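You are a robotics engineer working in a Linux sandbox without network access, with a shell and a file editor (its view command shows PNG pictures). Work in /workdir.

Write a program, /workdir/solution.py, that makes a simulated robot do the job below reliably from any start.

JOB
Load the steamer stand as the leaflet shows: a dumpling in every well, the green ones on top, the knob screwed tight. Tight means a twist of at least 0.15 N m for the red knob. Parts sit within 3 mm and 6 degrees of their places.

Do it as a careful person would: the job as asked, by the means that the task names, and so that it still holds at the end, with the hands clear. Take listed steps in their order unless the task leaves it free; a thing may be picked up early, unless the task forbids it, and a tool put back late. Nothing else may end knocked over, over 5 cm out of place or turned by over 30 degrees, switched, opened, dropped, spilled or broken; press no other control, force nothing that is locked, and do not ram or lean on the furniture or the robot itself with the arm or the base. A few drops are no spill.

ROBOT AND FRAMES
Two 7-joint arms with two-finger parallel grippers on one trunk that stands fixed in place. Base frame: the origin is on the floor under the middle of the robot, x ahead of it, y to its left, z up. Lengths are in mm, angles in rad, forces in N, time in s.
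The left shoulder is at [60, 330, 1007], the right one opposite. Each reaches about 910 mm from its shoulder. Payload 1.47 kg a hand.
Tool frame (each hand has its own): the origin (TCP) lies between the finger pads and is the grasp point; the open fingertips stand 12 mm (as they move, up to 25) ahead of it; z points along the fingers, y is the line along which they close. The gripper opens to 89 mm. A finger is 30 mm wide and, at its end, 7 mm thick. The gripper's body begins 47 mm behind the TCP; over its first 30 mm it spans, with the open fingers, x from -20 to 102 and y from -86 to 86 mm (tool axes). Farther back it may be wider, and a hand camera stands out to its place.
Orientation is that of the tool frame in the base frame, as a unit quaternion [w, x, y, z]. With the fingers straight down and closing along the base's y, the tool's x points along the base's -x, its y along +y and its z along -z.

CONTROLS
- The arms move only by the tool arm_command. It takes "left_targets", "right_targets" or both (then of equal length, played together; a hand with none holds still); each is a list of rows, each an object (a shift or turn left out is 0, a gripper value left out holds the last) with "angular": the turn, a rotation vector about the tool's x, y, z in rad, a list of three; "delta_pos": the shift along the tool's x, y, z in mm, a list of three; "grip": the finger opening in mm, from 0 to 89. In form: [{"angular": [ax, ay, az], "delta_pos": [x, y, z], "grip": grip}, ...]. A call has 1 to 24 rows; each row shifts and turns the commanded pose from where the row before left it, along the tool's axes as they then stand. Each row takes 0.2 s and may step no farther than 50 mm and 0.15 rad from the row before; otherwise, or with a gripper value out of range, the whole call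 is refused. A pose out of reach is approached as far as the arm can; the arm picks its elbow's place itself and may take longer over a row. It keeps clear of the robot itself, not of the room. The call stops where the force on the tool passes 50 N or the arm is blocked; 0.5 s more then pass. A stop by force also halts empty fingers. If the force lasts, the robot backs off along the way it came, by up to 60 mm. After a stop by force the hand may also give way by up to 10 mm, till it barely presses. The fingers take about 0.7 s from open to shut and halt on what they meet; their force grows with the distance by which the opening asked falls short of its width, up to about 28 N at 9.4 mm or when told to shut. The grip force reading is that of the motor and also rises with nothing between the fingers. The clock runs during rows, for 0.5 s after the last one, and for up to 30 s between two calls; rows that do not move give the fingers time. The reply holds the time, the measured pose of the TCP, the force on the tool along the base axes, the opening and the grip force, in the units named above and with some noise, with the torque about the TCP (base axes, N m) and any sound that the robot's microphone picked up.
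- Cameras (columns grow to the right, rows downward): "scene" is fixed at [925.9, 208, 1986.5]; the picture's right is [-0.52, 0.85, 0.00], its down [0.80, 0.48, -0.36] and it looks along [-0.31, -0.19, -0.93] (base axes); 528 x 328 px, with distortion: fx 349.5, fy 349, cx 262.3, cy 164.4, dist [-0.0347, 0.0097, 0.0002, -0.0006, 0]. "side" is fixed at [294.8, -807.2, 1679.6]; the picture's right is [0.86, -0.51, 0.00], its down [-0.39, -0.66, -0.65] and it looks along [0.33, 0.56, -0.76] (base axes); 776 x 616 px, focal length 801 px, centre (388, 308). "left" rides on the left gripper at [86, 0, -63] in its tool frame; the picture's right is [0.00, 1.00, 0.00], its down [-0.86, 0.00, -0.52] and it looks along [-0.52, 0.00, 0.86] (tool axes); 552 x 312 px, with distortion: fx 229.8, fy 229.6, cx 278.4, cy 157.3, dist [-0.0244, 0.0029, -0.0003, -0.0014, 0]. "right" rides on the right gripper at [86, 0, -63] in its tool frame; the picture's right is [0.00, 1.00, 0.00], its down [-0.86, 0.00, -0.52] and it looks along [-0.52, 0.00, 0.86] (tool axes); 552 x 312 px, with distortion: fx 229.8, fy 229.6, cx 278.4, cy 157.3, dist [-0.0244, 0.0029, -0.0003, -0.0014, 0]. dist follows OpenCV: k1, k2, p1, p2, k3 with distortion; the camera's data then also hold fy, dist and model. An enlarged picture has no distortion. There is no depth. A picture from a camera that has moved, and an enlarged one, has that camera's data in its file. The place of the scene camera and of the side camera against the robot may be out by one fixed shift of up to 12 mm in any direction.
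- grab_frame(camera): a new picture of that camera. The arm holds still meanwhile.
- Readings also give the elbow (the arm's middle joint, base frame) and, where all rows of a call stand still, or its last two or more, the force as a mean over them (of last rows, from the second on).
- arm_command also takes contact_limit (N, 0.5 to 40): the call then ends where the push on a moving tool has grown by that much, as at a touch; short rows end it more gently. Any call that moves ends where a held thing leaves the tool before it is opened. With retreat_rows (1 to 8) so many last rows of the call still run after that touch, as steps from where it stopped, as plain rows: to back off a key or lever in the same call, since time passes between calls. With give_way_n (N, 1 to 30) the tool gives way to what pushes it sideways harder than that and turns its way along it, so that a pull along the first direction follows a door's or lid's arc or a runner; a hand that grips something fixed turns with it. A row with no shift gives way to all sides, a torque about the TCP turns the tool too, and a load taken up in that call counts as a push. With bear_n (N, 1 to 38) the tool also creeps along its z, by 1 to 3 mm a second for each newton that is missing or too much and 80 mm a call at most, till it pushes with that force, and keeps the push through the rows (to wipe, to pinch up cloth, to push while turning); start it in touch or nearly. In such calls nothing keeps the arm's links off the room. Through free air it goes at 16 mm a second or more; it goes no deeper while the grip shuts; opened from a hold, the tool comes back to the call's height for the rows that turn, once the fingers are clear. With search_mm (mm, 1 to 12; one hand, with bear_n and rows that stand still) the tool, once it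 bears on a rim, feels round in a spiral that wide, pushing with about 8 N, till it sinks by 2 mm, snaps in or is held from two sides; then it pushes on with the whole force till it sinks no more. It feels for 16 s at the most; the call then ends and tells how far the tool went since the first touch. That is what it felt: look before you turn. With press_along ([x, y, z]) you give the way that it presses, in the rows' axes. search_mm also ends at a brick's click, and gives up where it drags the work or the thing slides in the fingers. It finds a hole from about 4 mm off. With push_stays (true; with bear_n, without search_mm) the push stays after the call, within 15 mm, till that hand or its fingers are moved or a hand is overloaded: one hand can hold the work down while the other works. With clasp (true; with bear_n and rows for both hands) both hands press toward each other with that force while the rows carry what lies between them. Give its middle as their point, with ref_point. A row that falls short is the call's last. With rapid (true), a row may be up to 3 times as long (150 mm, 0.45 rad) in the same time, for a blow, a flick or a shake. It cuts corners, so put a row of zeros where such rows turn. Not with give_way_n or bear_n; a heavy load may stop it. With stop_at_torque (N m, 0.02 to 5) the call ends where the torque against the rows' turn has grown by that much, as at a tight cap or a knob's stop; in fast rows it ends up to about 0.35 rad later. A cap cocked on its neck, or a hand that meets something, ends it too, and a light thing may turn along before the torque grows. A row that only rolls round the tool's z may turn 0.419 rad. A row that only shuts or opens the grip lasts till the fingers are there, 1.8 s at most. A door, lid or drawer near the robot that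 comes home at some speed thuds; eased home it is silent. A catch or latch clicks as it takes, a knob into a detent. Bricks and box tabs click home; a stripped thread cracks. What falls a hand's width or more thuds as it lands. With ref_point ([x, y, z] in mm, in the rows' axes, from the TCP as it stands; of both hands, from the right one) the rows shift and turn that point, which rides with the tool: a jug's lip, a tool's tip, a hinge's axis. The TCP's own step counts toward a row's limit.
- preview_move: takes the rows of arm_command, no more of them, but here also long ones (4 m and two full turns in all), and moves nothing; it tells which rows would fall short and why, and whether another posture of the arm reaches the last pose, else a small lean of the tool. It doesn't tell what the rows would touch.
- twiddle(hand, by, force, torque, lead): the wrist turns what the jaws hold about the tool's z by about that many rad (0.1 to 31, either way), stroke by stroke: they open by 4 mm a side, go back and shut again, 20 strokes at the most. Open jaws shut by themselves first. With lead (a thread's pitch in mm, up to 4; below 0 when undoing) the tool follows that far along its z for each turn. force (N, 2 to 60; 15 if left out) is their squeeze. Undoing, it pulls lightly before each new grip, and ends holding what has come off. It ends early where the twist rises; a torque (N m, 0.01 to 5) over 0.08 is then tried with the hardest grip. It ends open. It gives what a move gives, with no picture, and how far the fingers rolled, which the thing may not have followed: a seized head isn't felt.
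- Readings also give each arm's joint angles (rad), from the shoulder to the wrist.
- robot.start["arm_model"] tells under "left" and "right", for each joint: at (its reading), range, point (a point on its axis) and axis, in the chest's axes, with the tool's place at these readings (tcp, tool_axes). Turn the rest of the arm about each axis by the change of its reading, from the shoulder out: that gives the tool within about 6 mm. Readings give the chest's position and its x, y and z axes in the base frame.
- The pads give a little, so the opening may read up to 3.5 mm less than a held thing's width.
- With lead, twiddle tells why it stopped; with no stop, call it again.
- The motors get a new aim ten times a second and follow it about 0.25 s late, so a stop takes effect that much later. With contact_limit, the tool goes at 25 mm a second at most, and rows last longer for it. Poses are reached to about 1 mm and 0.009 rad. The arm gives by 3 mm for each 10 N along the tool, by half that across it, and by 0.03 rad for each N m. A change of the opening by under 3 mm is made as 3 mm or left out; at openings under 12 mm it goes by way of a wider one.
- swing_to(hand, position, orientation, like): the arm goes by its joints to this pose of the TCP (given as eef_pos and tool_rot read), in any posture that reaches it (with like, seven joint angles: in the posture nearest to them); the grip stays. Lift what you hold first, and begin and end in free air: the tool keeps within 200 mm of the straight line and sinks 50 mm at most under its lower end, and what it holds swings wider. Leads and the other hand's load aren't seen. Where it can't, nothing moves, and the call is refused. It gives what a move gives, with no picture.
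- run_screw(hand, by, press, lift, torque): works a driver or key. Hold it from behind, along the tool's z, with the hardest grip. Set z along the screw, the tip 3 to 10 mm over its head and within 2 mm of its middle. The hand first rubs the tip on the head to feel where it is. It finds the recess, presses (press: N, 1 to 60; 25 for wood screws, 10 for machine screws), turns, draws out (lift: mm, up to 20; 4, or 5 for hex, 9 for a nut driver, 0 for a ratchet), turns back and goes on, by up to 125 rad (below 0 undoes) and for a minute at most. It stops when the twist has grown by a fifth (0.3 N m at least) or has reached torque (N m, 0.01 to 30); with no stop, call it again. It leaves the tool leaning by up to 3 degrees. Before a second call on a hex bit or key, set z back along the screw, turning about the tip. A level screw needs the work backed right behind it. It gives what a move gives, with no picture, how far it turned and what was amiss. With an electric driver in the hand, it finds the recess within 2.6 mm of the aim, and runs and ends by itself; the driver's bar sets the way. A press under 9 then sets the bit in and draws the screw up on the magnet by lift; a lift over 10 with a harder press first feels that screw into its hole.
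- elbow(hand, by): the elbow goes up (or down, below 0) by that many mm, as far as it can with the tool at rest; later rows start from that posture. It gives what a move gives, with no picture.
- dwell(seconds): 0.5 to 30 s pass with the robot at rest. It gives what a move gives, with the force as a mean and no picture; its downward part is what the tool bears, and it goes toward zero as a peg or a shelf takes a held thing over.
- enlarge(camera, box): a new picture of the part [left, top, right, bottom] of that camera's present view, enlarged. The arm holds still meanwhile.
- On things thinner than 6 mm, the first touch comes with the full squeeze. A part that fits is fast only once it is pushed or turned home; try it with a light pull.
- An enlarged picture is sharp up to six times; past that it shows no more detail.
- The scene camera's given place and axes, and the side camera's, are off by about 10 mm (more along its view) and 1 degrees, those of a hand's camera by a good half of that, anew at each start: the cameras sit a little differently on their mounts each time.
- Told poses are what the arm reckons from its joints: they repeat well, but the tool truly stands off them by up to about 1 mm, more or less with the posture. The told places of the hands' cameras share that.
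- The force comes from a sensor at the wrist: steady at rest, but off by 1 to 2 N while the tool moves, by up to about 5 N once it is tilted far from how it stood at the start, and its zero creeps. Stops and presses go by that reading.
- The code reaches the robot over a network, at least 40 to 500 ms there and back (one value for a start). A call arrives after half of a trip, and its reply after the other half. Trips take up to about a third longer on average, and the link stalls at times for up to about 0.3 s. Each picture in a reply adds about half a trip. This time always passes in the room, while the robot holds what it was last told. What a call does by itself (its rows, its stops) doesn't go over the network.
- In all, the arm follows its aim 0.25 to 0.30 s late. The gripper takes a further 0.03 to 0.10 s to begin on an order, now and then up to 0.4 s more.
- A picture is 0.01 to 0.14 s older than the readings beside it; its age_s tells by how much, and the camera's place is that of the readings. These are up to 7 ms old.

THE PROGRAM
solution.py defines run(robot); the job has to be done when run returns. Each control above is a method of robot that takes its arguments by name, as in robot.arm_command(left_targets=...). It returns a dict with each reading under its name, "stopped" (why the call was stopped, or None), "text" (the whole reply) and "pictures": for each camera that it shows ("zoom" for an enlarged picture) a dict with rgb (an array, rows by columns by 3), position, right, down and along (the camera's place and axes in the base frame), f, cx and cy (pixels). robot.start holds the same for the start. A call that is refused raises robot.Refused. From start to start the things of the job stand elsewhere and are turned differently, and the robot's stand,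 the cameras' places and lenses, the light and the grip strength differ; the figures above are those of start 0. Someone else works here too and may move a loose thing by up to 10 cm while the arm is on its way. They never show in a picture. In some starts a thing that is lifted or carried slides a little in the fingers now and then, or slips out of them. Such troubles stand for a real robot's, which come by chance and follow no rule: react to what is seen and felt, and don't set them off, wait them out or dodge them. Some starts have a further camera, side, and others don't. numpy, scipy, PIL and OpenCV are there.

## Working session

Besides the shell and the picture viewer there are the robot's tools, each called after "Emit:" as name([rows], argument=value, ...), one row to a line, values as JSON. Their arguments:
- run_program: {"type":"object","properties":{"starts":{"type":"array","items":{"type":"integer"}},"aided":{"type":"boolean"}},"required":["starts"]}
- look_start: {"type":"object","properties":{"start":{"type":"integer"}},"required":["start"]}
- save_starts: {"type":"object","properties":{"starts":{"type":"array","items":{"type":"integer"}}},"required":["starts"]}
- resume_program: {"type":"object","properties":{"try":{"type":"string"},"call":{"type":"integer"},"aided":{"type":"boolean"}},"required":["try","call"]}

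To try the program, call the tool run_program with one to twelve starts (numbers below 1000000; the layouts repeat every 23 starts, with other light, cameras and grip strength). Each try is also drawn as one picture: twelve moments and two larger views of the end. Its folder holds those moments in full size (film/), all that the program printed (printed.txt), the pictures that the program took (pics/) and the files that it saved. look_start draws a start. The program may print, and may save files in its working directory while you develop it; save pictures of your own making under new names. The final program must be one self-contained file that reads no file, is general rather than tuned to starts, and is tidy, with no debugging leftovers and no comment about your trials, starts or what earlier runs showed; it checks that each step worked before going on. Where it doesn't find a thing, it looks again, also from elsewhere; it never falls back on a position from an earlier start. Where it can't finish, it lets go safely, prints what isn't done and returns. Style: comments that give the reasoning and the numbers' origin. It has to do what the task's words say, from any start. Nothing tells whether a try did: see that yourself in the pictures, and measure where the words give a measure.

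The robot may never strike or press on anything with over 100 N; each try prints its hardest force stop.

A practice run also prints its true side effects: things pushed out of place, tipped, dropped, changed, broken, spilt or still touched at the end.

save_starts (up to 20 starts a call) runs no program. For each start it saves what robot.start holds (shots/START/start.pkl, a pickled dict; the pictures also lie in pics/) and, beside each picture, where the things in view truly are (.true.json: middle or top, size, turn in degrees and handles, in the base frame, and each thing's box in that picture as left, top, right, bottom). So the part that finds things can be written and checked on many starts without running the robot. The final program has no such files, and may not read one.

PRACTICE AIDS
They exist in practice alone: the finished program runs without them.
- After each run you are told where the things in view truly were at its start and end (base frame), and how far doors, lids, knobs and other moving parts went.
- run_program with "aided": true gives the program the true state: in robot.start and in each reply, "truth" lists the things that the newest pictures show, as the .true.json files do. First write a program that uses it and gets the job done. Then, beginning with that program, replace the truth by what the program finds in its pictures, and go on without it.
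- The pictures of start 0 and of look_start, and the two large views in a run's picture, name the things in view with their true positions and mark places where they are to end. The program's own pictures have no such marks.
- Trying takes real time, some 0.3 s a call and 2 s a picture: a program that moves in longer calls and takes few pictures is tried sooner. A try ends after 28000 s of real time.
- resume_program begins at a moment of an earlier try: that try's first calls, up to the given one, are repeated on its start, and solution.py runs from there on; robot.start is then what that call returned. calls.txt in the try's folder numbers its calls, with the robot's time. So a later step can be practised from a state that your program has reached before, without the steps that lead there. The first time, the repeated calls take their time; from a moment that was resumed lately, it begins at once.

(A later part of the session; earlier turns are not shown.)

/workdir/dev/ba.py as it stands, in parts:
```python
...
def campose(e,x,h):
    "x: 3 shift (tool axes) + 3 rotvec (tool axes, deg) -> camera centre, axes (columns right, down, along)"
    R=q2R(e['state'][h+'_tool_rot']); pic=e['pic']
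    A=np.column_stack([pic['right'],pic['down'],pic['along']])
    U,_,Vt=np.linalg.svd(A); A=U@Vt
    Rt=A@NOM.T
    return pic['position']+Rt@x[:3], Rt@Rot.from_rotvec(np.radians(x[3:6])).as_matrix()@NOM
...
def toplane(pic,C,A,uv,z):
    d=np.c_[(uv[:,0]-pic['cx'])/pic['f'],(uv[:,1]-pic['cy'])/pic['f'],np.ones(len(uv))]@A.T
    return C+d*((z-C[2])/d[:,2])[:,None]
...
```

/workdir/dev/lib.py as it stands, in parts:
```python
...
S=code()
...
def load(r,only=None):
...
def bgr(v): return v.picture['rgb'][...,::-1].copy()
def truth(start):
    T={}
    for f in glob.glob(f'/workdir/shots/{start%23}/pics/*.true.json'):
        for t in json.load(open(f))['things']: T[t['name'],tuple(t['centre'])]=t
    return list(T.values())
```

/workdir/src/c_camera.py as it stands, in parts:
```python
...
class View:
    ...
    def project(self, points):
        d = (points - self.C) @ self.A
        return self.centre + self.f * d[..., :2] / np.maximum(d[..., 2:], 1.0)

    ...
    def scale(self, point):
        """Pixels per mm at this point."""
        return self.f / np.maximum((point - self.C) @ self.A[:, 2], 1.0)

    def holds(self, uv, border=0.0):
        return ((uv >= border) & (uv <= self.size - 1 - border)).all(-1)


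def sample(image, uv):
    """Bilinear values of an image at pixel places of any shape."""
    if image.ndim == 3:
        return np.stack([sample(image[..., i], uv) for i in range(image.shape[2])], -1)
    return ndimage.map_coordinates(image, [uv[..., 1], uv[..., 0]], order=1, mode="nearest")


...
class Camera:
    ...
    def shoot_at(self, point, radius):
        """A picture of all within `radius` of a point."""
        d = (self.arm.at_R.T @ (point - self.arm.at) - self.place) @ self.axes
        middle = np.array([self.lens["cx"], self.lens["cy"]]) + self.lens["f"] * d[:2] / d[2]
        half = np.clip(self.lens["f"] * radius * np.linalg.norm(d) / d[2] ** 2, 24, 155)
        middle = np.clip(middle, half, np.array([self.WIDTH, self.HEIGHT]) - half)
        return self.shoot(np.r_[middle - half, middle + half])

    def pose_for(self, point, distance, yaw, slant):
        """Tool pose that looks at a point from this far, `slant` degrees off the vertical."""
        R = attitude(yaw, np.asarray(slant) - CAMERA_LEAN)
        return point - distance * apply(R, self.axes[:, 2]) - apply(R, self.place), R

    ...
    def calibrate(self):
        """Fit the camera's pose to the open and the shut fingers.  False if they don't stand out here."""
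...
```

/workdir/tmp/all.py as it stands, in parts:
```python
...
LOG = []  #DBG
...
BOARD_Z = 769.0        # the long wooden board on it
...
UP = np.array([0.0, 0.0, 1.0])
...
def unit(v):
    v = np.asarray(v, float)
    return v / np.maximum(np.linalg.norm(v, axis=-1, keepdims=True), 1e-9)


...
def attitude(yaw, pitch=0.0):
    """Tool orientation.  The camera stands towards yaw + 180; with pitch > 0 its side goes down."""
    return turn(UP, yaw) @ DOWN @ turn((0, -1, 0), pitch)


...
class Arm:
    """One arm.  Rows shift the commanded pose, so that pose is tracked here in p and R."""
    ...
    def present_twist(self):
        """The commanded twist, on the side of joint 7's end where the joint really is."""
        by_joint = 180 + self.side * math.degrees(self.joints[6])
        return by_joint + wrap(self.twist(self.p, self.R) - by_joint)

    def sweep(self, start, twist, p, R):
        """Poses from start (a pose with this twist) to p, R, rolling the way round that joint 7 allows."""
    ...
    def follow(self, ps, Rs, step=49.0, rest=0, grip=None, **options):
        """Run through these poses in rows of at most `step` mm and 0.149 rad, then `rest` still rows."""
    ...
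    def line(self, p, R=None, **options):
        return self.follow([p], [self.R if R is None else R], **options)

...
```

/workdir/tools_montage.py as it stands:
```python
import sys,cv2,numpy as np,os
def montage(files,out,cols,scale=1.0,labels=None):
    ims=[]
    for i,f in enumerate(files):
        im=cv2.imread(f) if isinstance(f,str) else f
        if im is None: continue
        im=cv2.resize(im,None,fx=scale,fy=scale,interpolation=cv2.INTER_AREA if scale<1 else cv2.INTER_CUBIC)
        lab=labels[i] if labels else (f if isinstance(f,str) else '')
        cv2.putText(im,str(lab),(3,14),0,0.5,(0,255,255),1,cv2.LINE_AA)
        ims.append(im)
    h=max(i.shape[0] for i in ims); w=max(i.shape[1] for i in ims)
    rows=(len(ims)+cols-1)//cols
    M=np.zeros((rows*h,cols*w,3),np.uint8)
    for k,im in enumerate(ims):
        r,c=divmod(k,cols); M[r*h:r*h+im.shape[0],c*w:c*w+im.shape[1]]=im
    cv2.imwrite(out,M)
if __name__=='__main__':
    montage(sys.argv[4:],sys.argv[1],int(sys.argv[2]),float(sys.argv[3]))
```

View /workdir/tmp/m1.png

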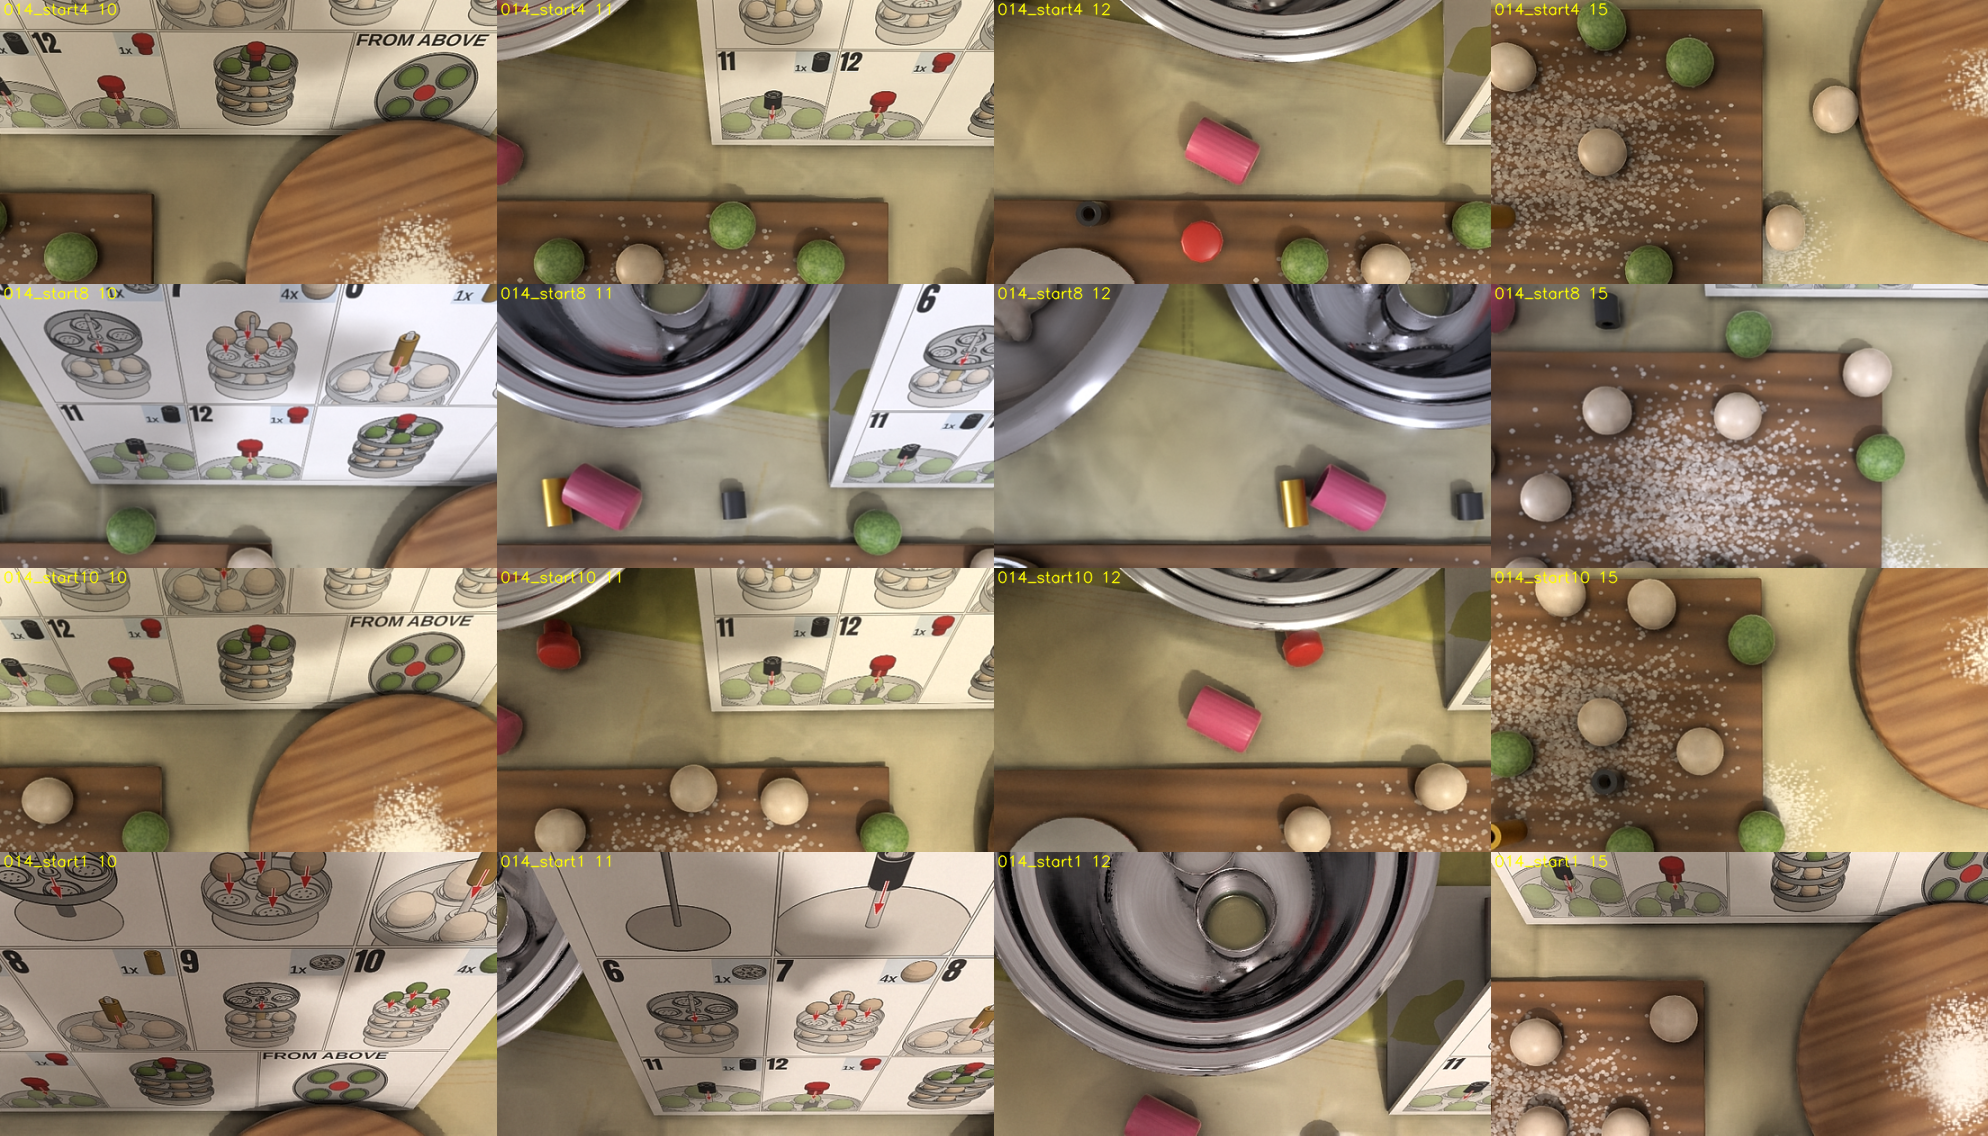

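Emit:
run_program(starts=[25,28,32,41,42,44])

```text
start 25: the program ran to its end; ended at 65 s after 54 calls; force stops 0; side effects: none; picture: runs/015_start25/film.png
truly, at the start (base frame, mm): steamer stand middle [578.0, -10.0, 853.0], turned -90.0 degrees; short spacer middle [703.0, -204.0, 769.0], turned 83.0 degrees; steamer plate middle [581.0, 487.0, 777.0], turned 87.0 degrees; wheat dumpling middle [630.0, -201.0, 783.0], turned 73.0 degrees; wheat dumpling middle [559.0, -341.0, 783.0], turned 71.0 degrees; wheat dumpling middle [556.0, -136.0, 783.0], turned -108.0 degrees; wheat dumpling middle [626.0, -268.0, 783.0], turned 137.0 degrees; long spacer middle [680.0, -239.0, 788.0], turned 70.0 degrees; steamer plate middle [516.0, 302.0, 777.0], turned -70.0 degrees; wheat dumpling middle [561.0, -420.0, 783.0], turned 123.0 degrees; wheat dumpling middle [490.0, -270.0, 783.0], turned -154.0 degrees; wheat dumpling middle [481.0, -345.0, 783.0], turned 101.0 degrees; wheat dumpling middle [559.0, -196.0, 783.0], turned -101.0 degrees; long spacer middle [467.0, -18.0, 788.0], turned 90.0 degrees; steamer plate middle [600.0, 154.0, 777.0], turned -50.0 degrees; spinach dumpling middle [465.0, -106.0, 783.0], turned 131.0 degrees
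truly, at the end (base frame, mm): steamer stand middle [578.0, -10.0, 853.0], turned -90.0 degrees; short spacer middle [703.0, -204.0, 769.0], turned 83.0 degrees; steamer plate middle [581.0, 487.0, 777.0], turned 87.0 degrees; wheat dumpling middle [630.0, -201.0, 783.0], turned 73.0 degrees; wheat dumpling middle [559.0, -341.0, 783.0], turned 71.0 degrees; wheat dumpling middle [556.0, -136.0, 783.0], turned -108.0 degrees; wheat dumpling middle [626.0, -268.0, 783.0], turned 137.0 degrees; long spacer middle [680.0, -239.0, 788.0], turned 70.0 degrees; steamer plate middle [516.0, 302.0, 777.0], turned -70.0 degrees; wheat dumpling middle [561.0, -420.0, 783.0], turned 123.0 degrees; wheat dumpling middle [490.0, -270.0, 783.0], turned -154.0 degrees; wheat dumpling middle [481.0, -345.0, 783.0], turned 101.0 degrees; wheat dumpling middle [559.0, -196.0, 783.0], turned -101.0 degrees; long spacer middle [467.0, -18.0, 788.0], turned 90.0 degrees; steamer plate middle [600.0, 154.0, 777.0], turned -50.0 degrees; spinach dumpling middle [465.0, -106.0, 783.0], turned 131.0 degrees
calib left [-2.74  2.87 -4.75] [-0.02  0.92 -0.13] 150 150 [ 86.51  -0.44 -63.37]
calib right [3.12 5.2  1.53] [-0.23 -0.21  0.15] 125 142 [ 85.99  -0.1  -63.03]
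real 63.776015520095825

start 28: the program ran to its end; ended at 74 s after 54 calls; force stops 0; side effects: none; picture: runs/015_start28/film.png
truly, at the start (base frame, mm): steamer stand middle [628.0, -60.0, 853.0], turned -90.0 degrees; short spacer middle [539.0, -203.0, 780.0], turned -77.0 degrees; steamer plate middle [610.0, 458.0, 777.0], turned -165.0 degrees; wheat dumpling middle [672.0, -226.0, 783.0], turned 168.0 degrees; wheat dumpling middle [609.0, -391.0, 783.0], turned 71.0 degrees; wheat dumpling middle [537.0, -251.0, 783.0], turned 104.0 degrees; wheat dumpling middle [722.0, -332.0, 783.0], turned -144.0 degrees; long spacer middle [591.0, -161.0, 788.0], turned 139.0 degrees; steamer plate middle [566.0, 252.0, 777.0], turned -70.0 degrees; wheat dumpling middle [607.0, -458.0, 783.0], turned 71.0 degrees; wheat dumpling middle [540.0, -320.0, 783.0], turned -154.0 degrees; wheat dumpling middle [670.0, -576.0, 774.0], turned 62.0 degrees; wheat dumpling middle [609.0, -246.0, 783.0], turned -101.0 degrees; long spacer middle [510.0, -168.0, 788.0], turned -80.0 degrees; steamer plate middle [650.0, 104.0, 777.0], turned -50.0 degrees; spinach dumpling middle [522.0, -424.0, 783.0], turned -54.0 degrees
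truly, at the end (base frame, mm): steamer stand middle [628.0, -60.0, 853.0], turned -90.0 degrees; short spacer middle [539.0, -203.0, 780.0], turned -77.0 degrees; steamer plate middle [610.0, 458.0, 777.0], turned -165.0 degrees; wheat dumpling middle [672.0, -226.0, 783.0], turned 168.0 degrees; wheat dumpling middle [609.0, -391.0, 783.0], turned 71.0 degrees; wheat dumpling middle [537.0, -251.0, 783.0], turned 104.0 degrees; wheat dumpling middle [722.0, -332.0, 783.0], turned -144.0 degrees; long spacer middle [591.0, -161.0, 788.0], turned 139.0 degrees; steamer plate middle [566.0, 252.0, 777.0], turned -70.0 degrees; wheat dumpling middle [607.0, -458.0, 783.0], turned 71.0 degrees; wheat dumpling middle [540.0, -320.0, 783.0], turned -154.0 degrees; wheat dumpling middle [670.0, -576.0, 774.0], turned 62.0 degrees; wheat dumpling middle [609.0, -246.0, 783.0], turned -101.0 degrees; long spacer middle [510.0, -168.0, 788.0], turned -80.0 degrees; steamer plate middle [650.0, 104.0, 777.0], turned -50.0 degrees; spinach dumpling middle [522.0, -424.0, 783.0], turned -54.0 degrees
calib left [-2.05  8.95  0.45] [-0.11 -0.35 -0.27] 126 138 [ 86.32  -0.19 -63.62]
calib right [-0.27 -0.09  5.22] [ 0.08 -0.08  0.01] 131 134 [ 85.8   -0.19 -63.22]
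real 69.88175344467163

start 32: the program ran to its end; ended at 64 s after 54 calls; force stops 0; side effects: none; picture: runs/015_start32/film.png
truly, at the start (base frame, mm): steamer stand middle [578.0, -10.0, 853.0], turned -90.0 degrees; short spacer middle [558.0, -147.0, 780.0], turned 127.0 degrees; steamer plate middle [530.0, 497.0, 777.0], turned 12.0 degrees; wheat dumpling middle [630.0, -201.0, 783.0], turned 73.0 degrees; wheat dumpling middle [591.0, -353.0, 783.0], turned 58.0 degrees; wheat dumpling middle [466.0, -210.0, 783.0], turned -169.0 degrees; wheat dumpling middle [675.0, -266.0, 783.0], turned -49.0 degrees; long spacer middle [480.0, -385.0, 788.0], turned 111.0 degrees; steamer plate middle [516.0, 302.0, 777.0], turned -70.0 degrees; wheat dumpling middle [634.0, -530.0, 774.0], turned -151.0 degrees; wheat dumpling middle [490.0, -270.0, 783.0], turned -154.0 degrees; wheat dumpling middle [459.0, -442.0, 783.0], turned 77.0 degrees; wheat dumpling middle [559.0, -196.0, 783.0], turned -101.0 degrees; long spacer middle [460.0, 3.0, 788.0], turned 32.0 degrees; steamer plate middle [600.0, 154.0, 777.0], turned -50.0 degrees; spinach dumpling middle [461.0, -139.0, 783.0], turned 76.0 degrees
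truly, at the end (base frame, mm): steamer stand middle [578.0, -10.0, 853.0], turned -90.0 degrees; short spacer middle [558.0, -147.0, 780.0], turned 127.0 degrees; steamer plate middle [530.0, 497.0, 777.0], turned 12.0 degrees; wheat dumpling middle [630.0, -201.0, 783.0], turned 73.0 degrees; wheat dumpling middle [591.0, -353.0, 783.0], turned 58.0 degrees; wheat dumpling middle [466.0, -210.0, 783.0], turned -169.0 degrees; wheat dumpling middle [675.0, -266.0, 783.0], turned -49.0 degrees; long spacer middle [480.0, -385.0, 788.0], turned 111.0 degrees; steamer plate middle [516.0, 302.0, 777.0], turned -70.0 degrees; wheat dumpling middle [634.0, -530.0, 774.0], turned -151.0 degrees; wheat dumpling middle [490.0, -270.0, 783.0], turned -154.0 degrees; wheat dumpling middle [459.0, -442.0, 783.0], turned 77.0 degrees; wheat dumpling middle [559.0, -196.0, 783.0], turned -101.0 degrees; long spacer middle [460.0, 3.0, 788.0], turned 32.0 degrees; steamer plate middle [600.0, 154.0, 777.0], turned -50.0 degrees; spinach dumpling middle [461.0, -139.0, 783.0], turned 76.0 degrees
calib left [-0.23  4.43  0.3 ] [ 0.19  0.4  -0.3 ] 145 145 [ 86.52   0.1  -63.2 ]
calib right [-1.03 -2.25 -1.84] [-0.69 -0.06  0.4 ] 149 151 [ 85.9    0.11 -63.06]
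real 62.76095199584961

start 41: the program ran to its end; ended at 79 s after 55 calls; force stops 0; side effects: none; picture: runs/015_start41/film.png
truly, at the start (base frame, mm): steamer stand middle [622.0, 47.0, 853.0], turned -90.0 degrees; short spacer middle [627.0, -47.0, 780.0], turned 164.0 degrees; steamer plate middle [594.0, 546.0, 777.0], turned -179.0 degrees; wheat dumpling middle [780.0, -14.0, 774.0], turned -24.0 degrees; wheat dumpling middle [737.0, -183.0, 778.0], turned -8.0 degrees; wheat dumpling middle [531.0, -144.0, 783.0], turned 104.0 degrees; wheat dumpling middle [670.0, -211.0, 783.0], turned 137.0 degrees; long spacer middle [594.0, -339.0, 788.0], turned 99.0 degrees; steamer plate middle [559.0, 359.0, 777.0], turned -70.0 degrees; wheat dumpling middle [597.0, -395.0, 783.0], turned -62.0 degrees; wheat dumpling middle [534.0, -213.0, 783.0], turned -154.0 degrees; wheat dumpling middle [673.0, -280.0, 783.0], turned -145.0 degrees; wheat dumpling middle [639.0, -120.0, 783.0], turned 156.0 degrees; long spacer middle [594.0, -269.0, 788.0], turned 155.0 degrees; steamer plate middle [643.0, 211.0, 777.0], turned -50.0 degrees; spinach dumpling middle [528.0, -426.0, 778.0], turned -96.0 degrees
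truly, at the end (base frame, mm): steamer stand middle [622.0, 47.0, 853.0], turned -90.0 degrees; short spacer middle [627.0, -47.0, 780.0], turned 164.0 degrees; steamer plate middle [594.0, 546.0, 777.0], turned -179.0 degrees; wheat dumpling middle [780.0, -14.0, 774.0], turned -24.0 degrees; wheat dumpling middle [737.0, -183.0, 778.0], turned -8.0 degrees; wheat dumpling middle [531.0, -144.0, 783.0], turned 104.0 degrees; wheat dumpling middle [670.0, -211.0, 783.0], turned 137.0 degrees; long spacer middle [594.0, -339.0, 788.0], turned 99.0 degrees; steamer plate middle [559.0, 359.0, 777.0], turned -70.0 degrees; wheat dumpling middle [597.0, -395.0, 783.0], turned -62.0 degrees; wheat dumpling middle [534.0, -213.0, 783.0], turned -154.0 degrees; wheat dumpling middle [673.0, -280.0, 783.0], turned -145.0 degrees; wheat dumpling middle [639.0, -120.0, 783.0], turned 156.0 degrees; long spacer middle [594.0, -269.0, 788.0], turned 155.0 degrees; steamer plate middle [643.0, 211.0, 777.0], turned -50.0 degrees; spinach dumpling middle [528.0, -426.0, 778.0], turned -96.0 degrees
calib left [ 1.16  0.21 -1.8 ] [-0.23 -0.83  0.41] 155 155 [ 86.29  -0.37 -63.38]
calib right [ 0.29  2.3  -2.83] [ 0.78 -0.07  0.67] 145 155 [ 86.24   0.15 -63.58]
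real 74.7223608493805

start 42: the program ran to its end; ended at 64 s after 54 calls; force stops 0; side effects: none; picture: runs/015_start42/film.png
truly, at the start (base frame, mm): steamer stand middle [628.0, -10.0, 853.0], turned -90.0 degrees; short spacer middle [719.0, -360.0, 780.0], turned -5.0 degrees; steamer plate middle [692.0, 509.0, 777.0], turned 175.0 degrees; wheat dumpling middle [677.0, -188.0, 783.0], turned -51.0 degrees; wheat dumpling middle [515.0, -266.0, 783.0], turned -35.0 degrees; wheat dumpling middle [523.0, -188.0, 783.0], turned 31.0 degrees; wheat dumpling middle [599.0, -332.0, 783.0], turned -67.0 degrees; long spacer middle [523.0, -72.0, 788.0], turned 155.0 degrees; steamer plate middle [566.0, 302.0, 777.0], turned -70.0 degrees; wheat dumpling middle [655.0, -483.0, 778.0], turned 95.0 degrees; wheat dumpling middle [608.0, -415.0, 783.0], turned 168.0 degrees; wheat dumpling middle [745.0, -413.0, 778.0], turned 9.0 degrees; wheat dumpling middle [609.0, -196.0, 783.0], turned -101.0 degrees; long spacer middle [523.0, 1.0, 788.0], turned -30.0 degrees; steamer plate middle [650.0, 154.0, 777.0], turned -50.0 degrees; spinach dumpling middle [536.0, -336.0, 783.0], turned -81.0 degrees
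truly, at the end (base frame, mm): steamer stand middle [628.0, -10.0, 853.0], turned -90.0 degrees; short spacer middle [719.0, -360.0, 780.0], turned -5.0 degrees; steamer plate middle [692.0, 509.0, 777.0], turned 175.0 degrees; wheat dumpling middle [677.0, -188.0, 783.0], turned -51.0 degrees; wheat dumpling middle [515.0, -266.0, 783.0], turned -35.0 degrees; wheat dumpling middle [523.0, -188.0, 783.0], turned 31.0 degrees; wheat dumpling middle [599.0, -332.0, 783.0], turned -67.0 degrees; long spacer middle [523.0, -72.0, 788.0], turned 155.0 degrees; steamer plate middle [566.0, 302.0, 777.0], turned -70.0 degrees; wheat dumpling middle [655.0, -483.0, 778.0], turned 95.0 degrees; wheat dumpling middle [608.0, -415.0, 783.0], turned 168.0 degrees; wheat dumpling middle [745.0, -413.0, 778.0], turned 9.0 degrees; wheat dumpling middle [609.0, -196.0, 783.0], turned -101.0 degrees; long spacer middle [523.0, 1.0, 788.0], turned -30.0 degrees; steamer plate middle [650.0, 154.0, 777.0], turned -50.0 degrees; spinach dumpling middle [536.0, -336.0, 783.0], turned -81.0 degrees
calib left [  7.99  -3.41 -11.62] [ 0.28 -0.13  0.11] 153 155 [ 86.03  -0.2  -62.61]
calib right [ 3.96  2.42 -0.69] [-0.19 -0.05  0.49] 148 149 [ 86.18  -0.02 -63.4 ]
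real 63.738483905792236

start 44: the program ran to its end; ended at 66 s after 54 calls; force stops 0; side effects: none; picture: runs/015_start44/film.png
truly, at the start (base frame, mm): steamer stand middle [678.0, 40.0, 853.0], turned -90.0 degrees; short spacer middle [555.0, 59.0, 780.0], turned -133.0 degrees; steamer plate middle [643.0, 582.0, 777.0], turned 166.0 degrees; wheat dumpling middle [577.0, -211.0, 783.0], turned -140.0 degrees; wheat dumpling middle [659.0, -291.0, 783.0], turned 71.0 degrees; wheat dumpling middle [557.0, 141.0, 783.0], turned 149.0 degrees; wheat dumpling middle [792.0, -164.0, 779.0], turned -71.0 degrees; long spacer middle [663.0, -50.0, 788.0], turned 26.0 degrees; steamer plate middle [616.0, 352.0, 777.0], turned -70.0 degrees; wheat dumpling middle [721.0, -66.0, 783.0], turned 50.0 degrees; wheat dumpling middle [555.0, -55.0, 783.0], turned -121.0 degrees; wheat dumpling middle [571.0, -479.0, 774.0], turned 102.0 degrees; wheat dumpling middle [725.0, -178.0, 783.0], turned 178.0 degrees; long spacer middle [596.0, -108.0, 788.0], turned -119.0 degrees; steamer plate middle [700.0, 204.0, 777.0], turned -50.0 degrees; spinach dumpling middle [549.0, -284.0, 783.0], turned -64.0 degrees
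truly, at the end (base frame, mm): steamer stand middle [678.0, 40.0, 853.0], turned -90.0 degrees; short spacer middle [555.0, 59.0, 780.0], turned -133.0 degrees; steamer plate middle [643.0, 582.0, 777.0], turned 166.0 degrees; wheat dumpling middle [577.0, -211.0, 783.0], turned -140.0 degrees; wheat dumpling middle [659.0, -291.0, 783.0], turned 71.0 degrees; wheat dumpling middle [557.0, 141.0, 783.0], turned 149.0 degrees; wheat dumpling middle [792.0, -164.0, 779.0], turned -71.0 degrees; long spacer middle [663.0, -50.0, 788.0], turned 26.0 degrees; steamer plate middle [616.0, 352.0, 777.0], turned -70.0 degrees; wheat dumpling middle [721.0, -66.0, 783.0], turned 50.0 degrees; wheat dumpling middle [555.0, -55.0, 783.0], turned -121.0 degrees; wheat dumpling middle [571.0, -479.0, 774.0], turned 102.0 degrees; wheat dumpling middle [725.0, -178.0, 783.0], turned 178.0 degrees; long spacer middle [596.0, -108.0, 788.0], turned -119.0 degrees; steamer plate middle [700.0, 204.0, 777.0], turned -50.0 degrees; spinach dumpling middle [549.0, -284.0, 783.0], turned -64.0 degrees
calib left [ 3.79  3.11 -8.13] [-0.39 -0.17  0.37] 151 156 [ 86.33  -0.54 -63.29]
calib right [-5.05  1.91 -7.11] [-0.53  0.7   0.09] 152 156 [ 87.3   -0.01 -62.46]
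real 63.67277216911316
```

```bash
cd /workdir && cat > dev/col.py <<'E'
from lib import *
RUNS=['014_start1','014_start4','014_start8','014_start10','015_start25','015_start28','015_start32','015_start41','015_start42','015_start44']
im=np.full((900,1800,3),255,np.uint8); im2=im.copy()
cols=dict(board=(0,60,120),cloth=(0,180,180),wheat=(150,170,255),spinach=(0,160,0),short=(0,0,0),long=(0,140,255),plate=(160,160,160),flour=(255,0,0),foot=(255,0,255))
rng=np.random.default_rng(0)
for r in RUNS:
    V,L=load('runs/'+r); V=[v for v in V if v.meta['by'].endswith('/run')]; T=truth(int(r.split('start')[1])); St=np.array([t['centre'] for t in T if t['name']=='steamer stand'][0]); St[2]=769
    for h in('left','right'):
        W=[v for v in V if v.meta['hand']==h]
        def px(P,rad=0):
            out=[np.zeros((0,3))]
            for v in W:
                uv=v.project(P)
                if rad: uv=uv+S.unit(rng.normal(size=(60,2)))*np.sqrt(rng.random((60,1)))*rad*v.scale(P)
                out.append(S.sample(v.rgb,uv[v.holds(uv)]))
            return np.concatenate(out)
        C=dict(board=px(St+rng.uniform([-140,-460,0],[80,500,0],(600,3))),cloth=px(St+rng.uniform([95,-500,-10],[130,600,-10],(200,3))),foot=px(St+[0,0,12],55))
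        for k,n,rad in(('wheat','wheat dumpling',14),('spinach','spinach dumpling',14),('short','short spacer',7),('long','long spacer',7),('plate','steamer plate',60)):
            C[k]=np.concatenate([px(np.array(t['centre']),rad) for t in T if t['name']==n])
        ch=lambda c:np.c_[np.log((c[:,0]+4)/(c[:,1]+4)),np.log((c[:,2]+4)/(c[:,1]+4)),np.log(c[:,1]+4)]
        b=ch(C['board']); b=b[b[:,0]>np.percentile(b[:,0],35)]; ref=np.median(b,0)
        print(r,h,ref,{k:np.median(ch(c)-ref,0).round(2).tolist() for k,c in C.items() if len(c) and k in('cloth','wheat','plate','short')})
        for k,c in C.items():
            for a,bb,l in (ch(c)-ref)[rng.permutation(len(c))[:120]]:
                cv2.circle(im,(int(600+a*500),int(300-bb*330)),1,cols[k],-1); cv2.circle(im,(int(1500+a*500),int(450-l*250)),1,cols[k],-1)
for a in np.arange(-1,.51,.2):
    for o in(600,1500): cv2.line(im,(int(o+a*500),0),(int(o+a*500),900),(220,220,220)); cv2.putText(im,f'{a:.1f}',(int(o+a*500),890),0,.4,(0,0,0))
for a in np.arange(-1.6,.9,.2): cv2.line(im,(0,int(300-a*330)),(900,int(300-a*330)),(220,220,220)); cv2.putText(im,f'{a:.1f}',(0,int(300-a*330)),0,.4,(0,0,0))
for a in np.arange(-1.5,1.6,.5): cv2.line(im,(950,int(450-a*250)),(1800,int(450-a*250)),(220,220,220)); cv2.putText(im,f'{a:.1f}',(950,int(450-a*250)),0,.4,(0,0,0))
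cv2.imwrite('tmp/m1.png',im)
E
python3 dev/col.py
```

```text
014_start1 left [ 0.29 -0.3   4.46] {'cloth': [-0.23, 0.07, 0.48], 'wheat': [-0.2, 0.18, 0.79], 'short': [-0.22, 0.31, -1.16], 'plate': [-0.29, 0.3, 0.59]}
014_start1 right [ 0.35 -0.35  4.24] {'cloth': [-0.22, 0.1, 0.52], 'wheat': [-0.2, 0.19, 0.81], 'short': [-0.23, 0.27, -0.8], 'plate': [-0.3, 0.32, 0.79]}
014_start4 left [ 0.35 -0.41  4.32] {'cloth': [-0.22, 0.08, 0.27], 'wheat': [-0.21, 0.21, 0.9], 'short': [-0.25, 0.32, -0.53], 'plate': [-0.3, 0.32, 0.62]}
014_start4 right [ 0.34 -0.4   4.38] {'cloth': [-0.2, 0.07, 0.23], 'wheat': [-0.2, 0.19, 0.8], 'short': [-0.24, 0.3, -0.58], 'plate': [-0.28, 0.3, 0.5]}
014_start8 left [ 0.31 -0.31  4.41] {'cloth': [-0.23, 0.07, 0.61], 'wheat': [-0.2, 0.18, 0.81], 'plate': [-0.29, 0.3, 0.65]}
014_start8 right [ 0.27 -0.21  4.45] {'cloth': [-0.21, 0.06, 0.36], 'wheat': [-0.19, 0.16, 0.8], 'short': [-0.25, 0.29, -0.65], 'plate': [-0.28, 0.27, 0.64]}
014_start10 left [ 0.34 -0.4   4.53] {'cloth': [-0.23, 0.09, 0.42], 'wheat': [-0.21, 0.2, 0.79], 'short': [-0.24, 0.29, -0.69], 'plate': [-0.3, 0.32, 0.62]}
014_start10 right [ 0.34 -0.42  4.47] {'cloth': [-0.22, 0.09, 0.36], 'wheat': [-0.2, 0.2, 0.72], 'short': [-0.25, 0.3, -0.75], 'plate': [-0.29, 0.31, 0.41]}
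015_start25 left [ 0.34 -0.39  4.39] {'cloth': [-0.22, 0.07, 0.5], 'wheat': [-0.18, 0.17, 0.77], 'short': [-0.24, 0.3, -0.54], 'plate': [-0.29, 0.3, 0.62]}
015_start25 right [ 0.31 -0.36  4.35] {'cloth': [-0.2, 0.06, 0.26], 'wheat': [-0.18, 0.17, 0.79], 'short': [-0.26, 0.3, -0.49], 'plate': [-0.27, 0.3, 0.73]}
015_start28 left [ 0.31 -0.32  4.5 ] {'cloth': [-0.23, 0.07, 0.58], 'plate': [-0.29, 0.29, 0.52]}
015_start28 right [ 0.29 -0.29  4.53] {'cloth': [-0.21, 0.08, 0.43], 'wheat': [-0.2, 0.18, 0.8], 'short': [-0.22, 0.27, -0.7], 'plate': [-0.29, 0.29, 0.56]}
015_start32 left [ 0.33 -0.34  4.36] {'cloth': [-0.23, 0.08, 0.61], 'wheat': [-0.18, 0.17, 0.7], 'short': [-0.29, 0.32, -0.08], 'plate': [-0.3, 0.3, 0.7]}
015_start32 right [ 0.35 -0.34  4.4 ] {'cloth': [-0.22, 0.08, 0.47], 'wheat': [-0.2, 0.19, 0.76], 'short': [-0.25, 0.29, -0.66], 'plate': [-0.3, 0.31, 0.74]}
015_start41 left [ 0.35 -0.44  4.44] {'cloth': [-0.23, 0.08, 0.53], 'wheat': [-0.2, 0.2, 0.79], 'short': [-0.22, 0.32, -0.91], 'plate': [-0.3, 0.32, 0.62]}
015_start41 right [ 0.35 -0.44  4.41] {'cloth': [-0.21, 0.09, 0.37], 'wheat': [-0.2, 0.19, 0.76], 'short': [-0.23, 0.3, -0.69], 'plate': [-0.3, 0.32, 0.74]}
015_start42 left [ 0.29 -0.32  4.56] {'cloth': [-0.23, 0.09, 0.54], 'wheat': [-0.2, 0.19, 0.81], 'plate': [-0.3, 0.31, 0.65]}
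015_start42 right [ 0.28 -0.28  4.59] {'cloth': [-0.21, 0.08, 0.33], 'wheat': [-0.2, 0.17, 0.74], 'short': [-0.25, 0.28, -0.67], 'plate': [-0.29, 0.28, 0.65]}
015_start44 left [ 0.28 -0.31  4.51] {'cloth': [-0.23, 0.08, 0.44], 'wheat': [-0.21, 0.2, 0.88], 'short': [-0.26, 0.32, -0.46], 'plate': [-0.29, 0.31, 0.63]}
015_start44 right [ 0.32 -0.31  4.5 ] {'cloth': [-0.2, 0.07, 0.29], 'wheat': [-0.19, 0.18, 0.76], 'short': [-0.27, 0.31, -0.5], 'plate': [-0.29, 0.29, 0.49]}
```

View /workdir/tmp/m1.png

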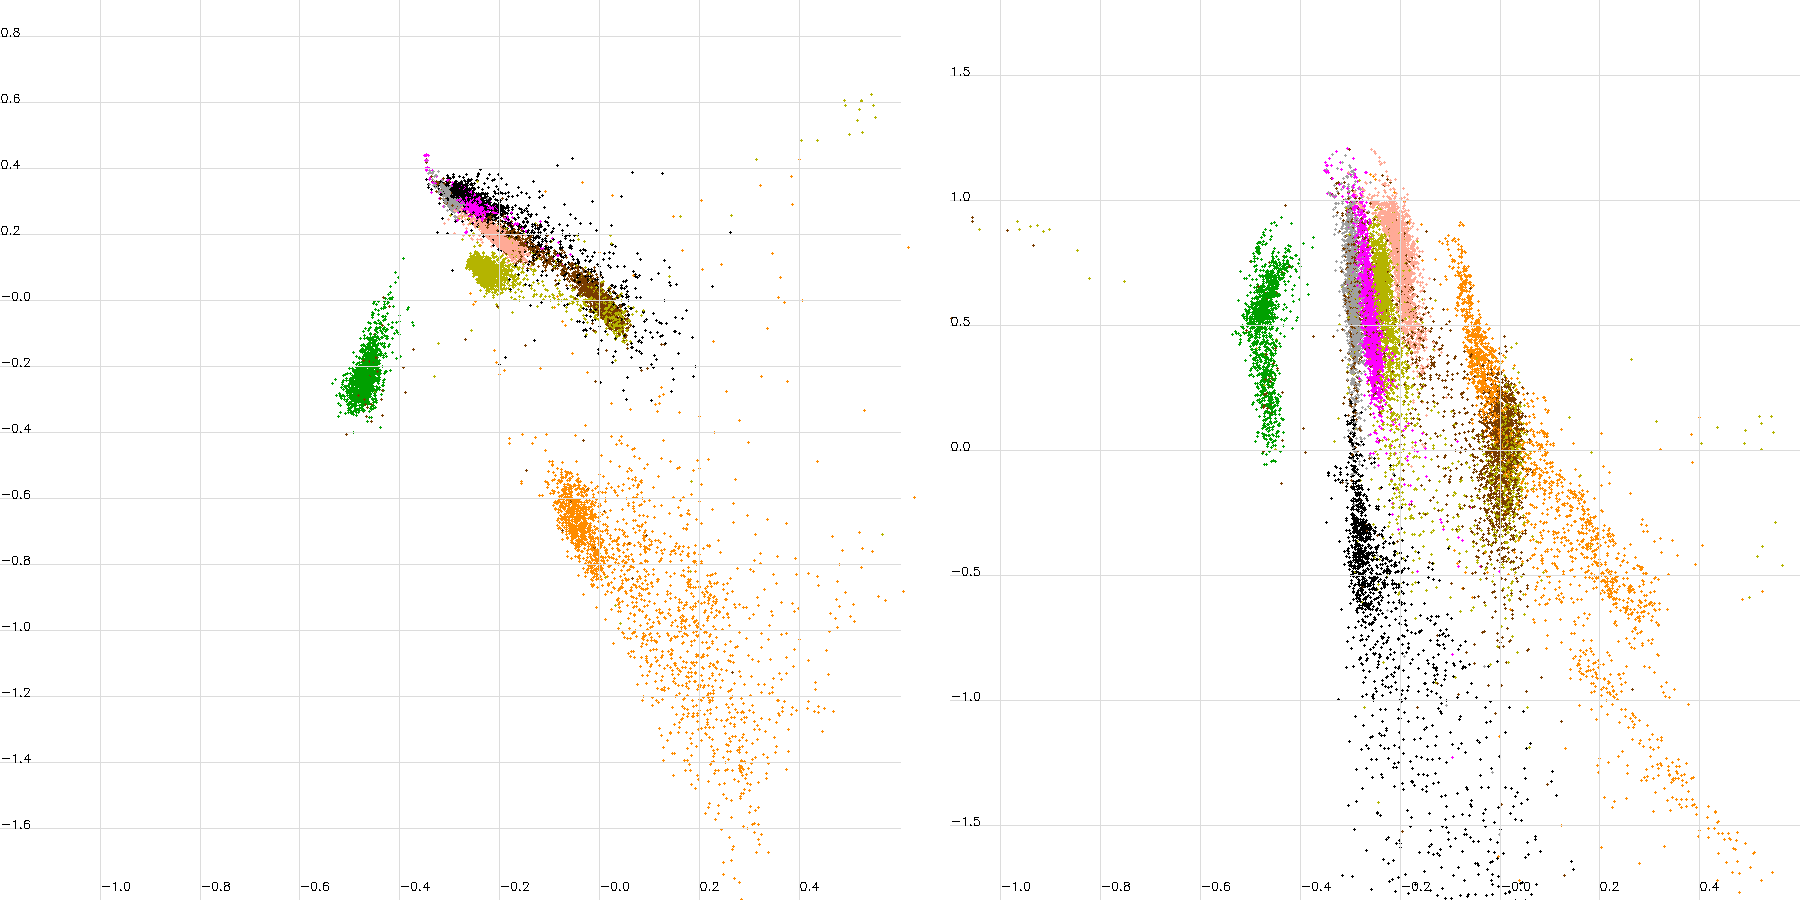

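```bash
cd /workdir && cat > dev/e9.py <<'E'
def run(robot):
    t0=time.time()
    arms=[Arm(robot,'left'),Arm(robot,'right')]; a=arms[1]
    def go(a,p,R):
        a.follow(*a.sweep((a.p,a.R),a.present_twist(),p,R),rest=2)
    try:
        for b in arms: go(b,np.array([430,b.side*420,1030.]),attitude(b.side*120))
        go(a,*a.camera.pose_for(np.array([700,-300,BOARD_Z]),340,180,0)); a.camera.calibrate()
        for P in ([472,-298,785],[487,-151,783],[521,-64,780],[444,-7,788]):
            P=np.array(P,float)
            for yaw,slant,d in ((-180,5,200),(-130,50,170),(-60,68,190),(-10,60,170)):
                if P[1]>-100 and yaw<-100 and slant>10: continue
                p,R=a.camera.pose_for(P,d,yaw,slant)
                if P[1]>-100: p=p+UP*0
                go(a,p+UP*60,R); go(a,p,R); a.camera.shoot_at(P,36); go(a,p+UP*60,R)
        go(a,np.array([430,-420,1030.]),attitude(-120))
    finally:
        pickle.dump(LOG,open('log.pkl','wb')); print('real',time.time()-t0)
E
python3 - <<'E'
import sys,pickle; sys.path.insert(0,'dev')
from ba import *
L=pickle.load(open('runs/013_start0/log.pkl','rb')); e=L[7]
im=e['pic']['rgb'].astype(int); m=(im[...,0]>2.2*im[...,1])&(im[...,0]>120); ys,xs=np.nonzero(m)
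print(toplane(e['pic'],*campose(e,np.array([-4.93,-2.16,.97,.59,.18,.67]),'right'),np.array([[xs.mean(),ys.mean()]]),790))
E
```

```text
[[ 470.72 -277.44  790.  ]]
```

```bash
cd /workdir && sed -i 's/\[472,-298,785\]/[471,-277,783]/; s/,\[444,-7,788\])/)/' dev/e9.py && cat src/a_basics.py src/b_arm.py src/c_camera.py dev/e9.py > solution.py
```

```text
(no output)
```

Emit:
run_program(starts=[0])

```text
start 0: the program ran to its end; ended at 83 s after 53 calls; force stops 0; side effects: none; picture: runs/016_start0/film.png
truly, at the start (base frame, mm): steamer stand middle [578.0, 40.0, 853.0], turned -90.0 degrees; short spacer middle [521.0, -64.0, 780.0], turned 129.0 degrees; steamer plate middle [631.0, 582.0, 777.0], turned -67.0 degrees; wheat dumpling middle [630.0, -151.0, 783.0], turned 73.0 degrees; wheat dumpling middle [559.0, -291.0, 783.0], turned 71.0 degrees; wheat dumpling middle [487.0, -151.0, 783.0], turned 104.0 degrees; wheat dumpling middle [655.0, -218.0, 783.0], turned 77.0 degrees; long spacer middle [444.0, -7.0, 788.0], turned 24.0 degrees; steamer plate middle [516.0, 352.0, 777.0], turned -70.0 degrees; wheat dumpling middle [557.0, -358.0, 783.0], turned 71.0 degrees; wheat dumpling middle [622.0, -377.0, 783.0], turned 96.0 degrees; wheat dumpling middle [663.0, -315.0, 783.0], turned -125.0 degrees; wheat dumpling middle [559.0, -146.0, 783.0], turned -101.0 degrees; long spacer middle [603.0, -70.0, 788.0], turned -90.0 degrees; steamer plate middle [600.0, 204.0, 777.0], turned -50.0 degrees; spinach dumpling middle [693.0, -405.0, 779.0], turned 142.0 degrees
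truly, at the end (base frame, mm): steamer stand middle [578.0, 40.0, 853.0], turned -90.0 degrees; short spacer middle [521.0, -64.0, 780.0], turned 129.0 degrees; steamer plate middle [631.0, 582.0, 777.0], turned -67.0 degrees; wheat dumpling middle [630.0, -151.0, 783.0], turned 73.0 degrees; wheat dumpling middle [559.0, -291.0, 783.0], turned 71.0 degrees; wheat dumpling middle [487.0, -151.0, 783.0], turned 104.0 degrees; wheat dumpling middle [655.0, -218.0, 783.0], turned 77.0 degrees; long spacer middle [444.0, -7.0, 788.0], turned 24.0 degrees; steamer plate middle [516.0, 352.0, 777.0], turned -70.0 degrees; wheat dumpling middle [557.0, -358.0, 783.0], turned 71.0 degrees; wheat dumpling middle [622.0, -377.0, 783.0], turned 96.0 degrees; wheat dumpling middle [663.0, -315.0, 783.0], turned -125.0 degrees; wheat dumpling middle [559.0, -146.0, 783.0], turned -101.0 degrees; long spacer middle [603.0, -70.0, 788.0], turned -90.0 degrees; steamer plate middle [600.0, 204.0, 777.0], turned -50.0 degrees; spinach dumpling middle [693.0, -405.0, 779.0], turned 142.0 degrees
calib right [-4.71 -2.02  0.43] [0.63 0.31 0.69] 143 152 [ 85.79  -0.08 -62.97]
real 74.25885486602783
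```

```bash
cd /workdir && python3 - <<'E'
import sys; sys.path.insert(0,'dev')
from lib import *
V,L=load('016_start0'); V=V[3:]
montage([bgr(v)[:,110:440] for v in V],'tmp/m1.png',4,1.45,[v.n for v in V])
E
```

```text
(no output)
```

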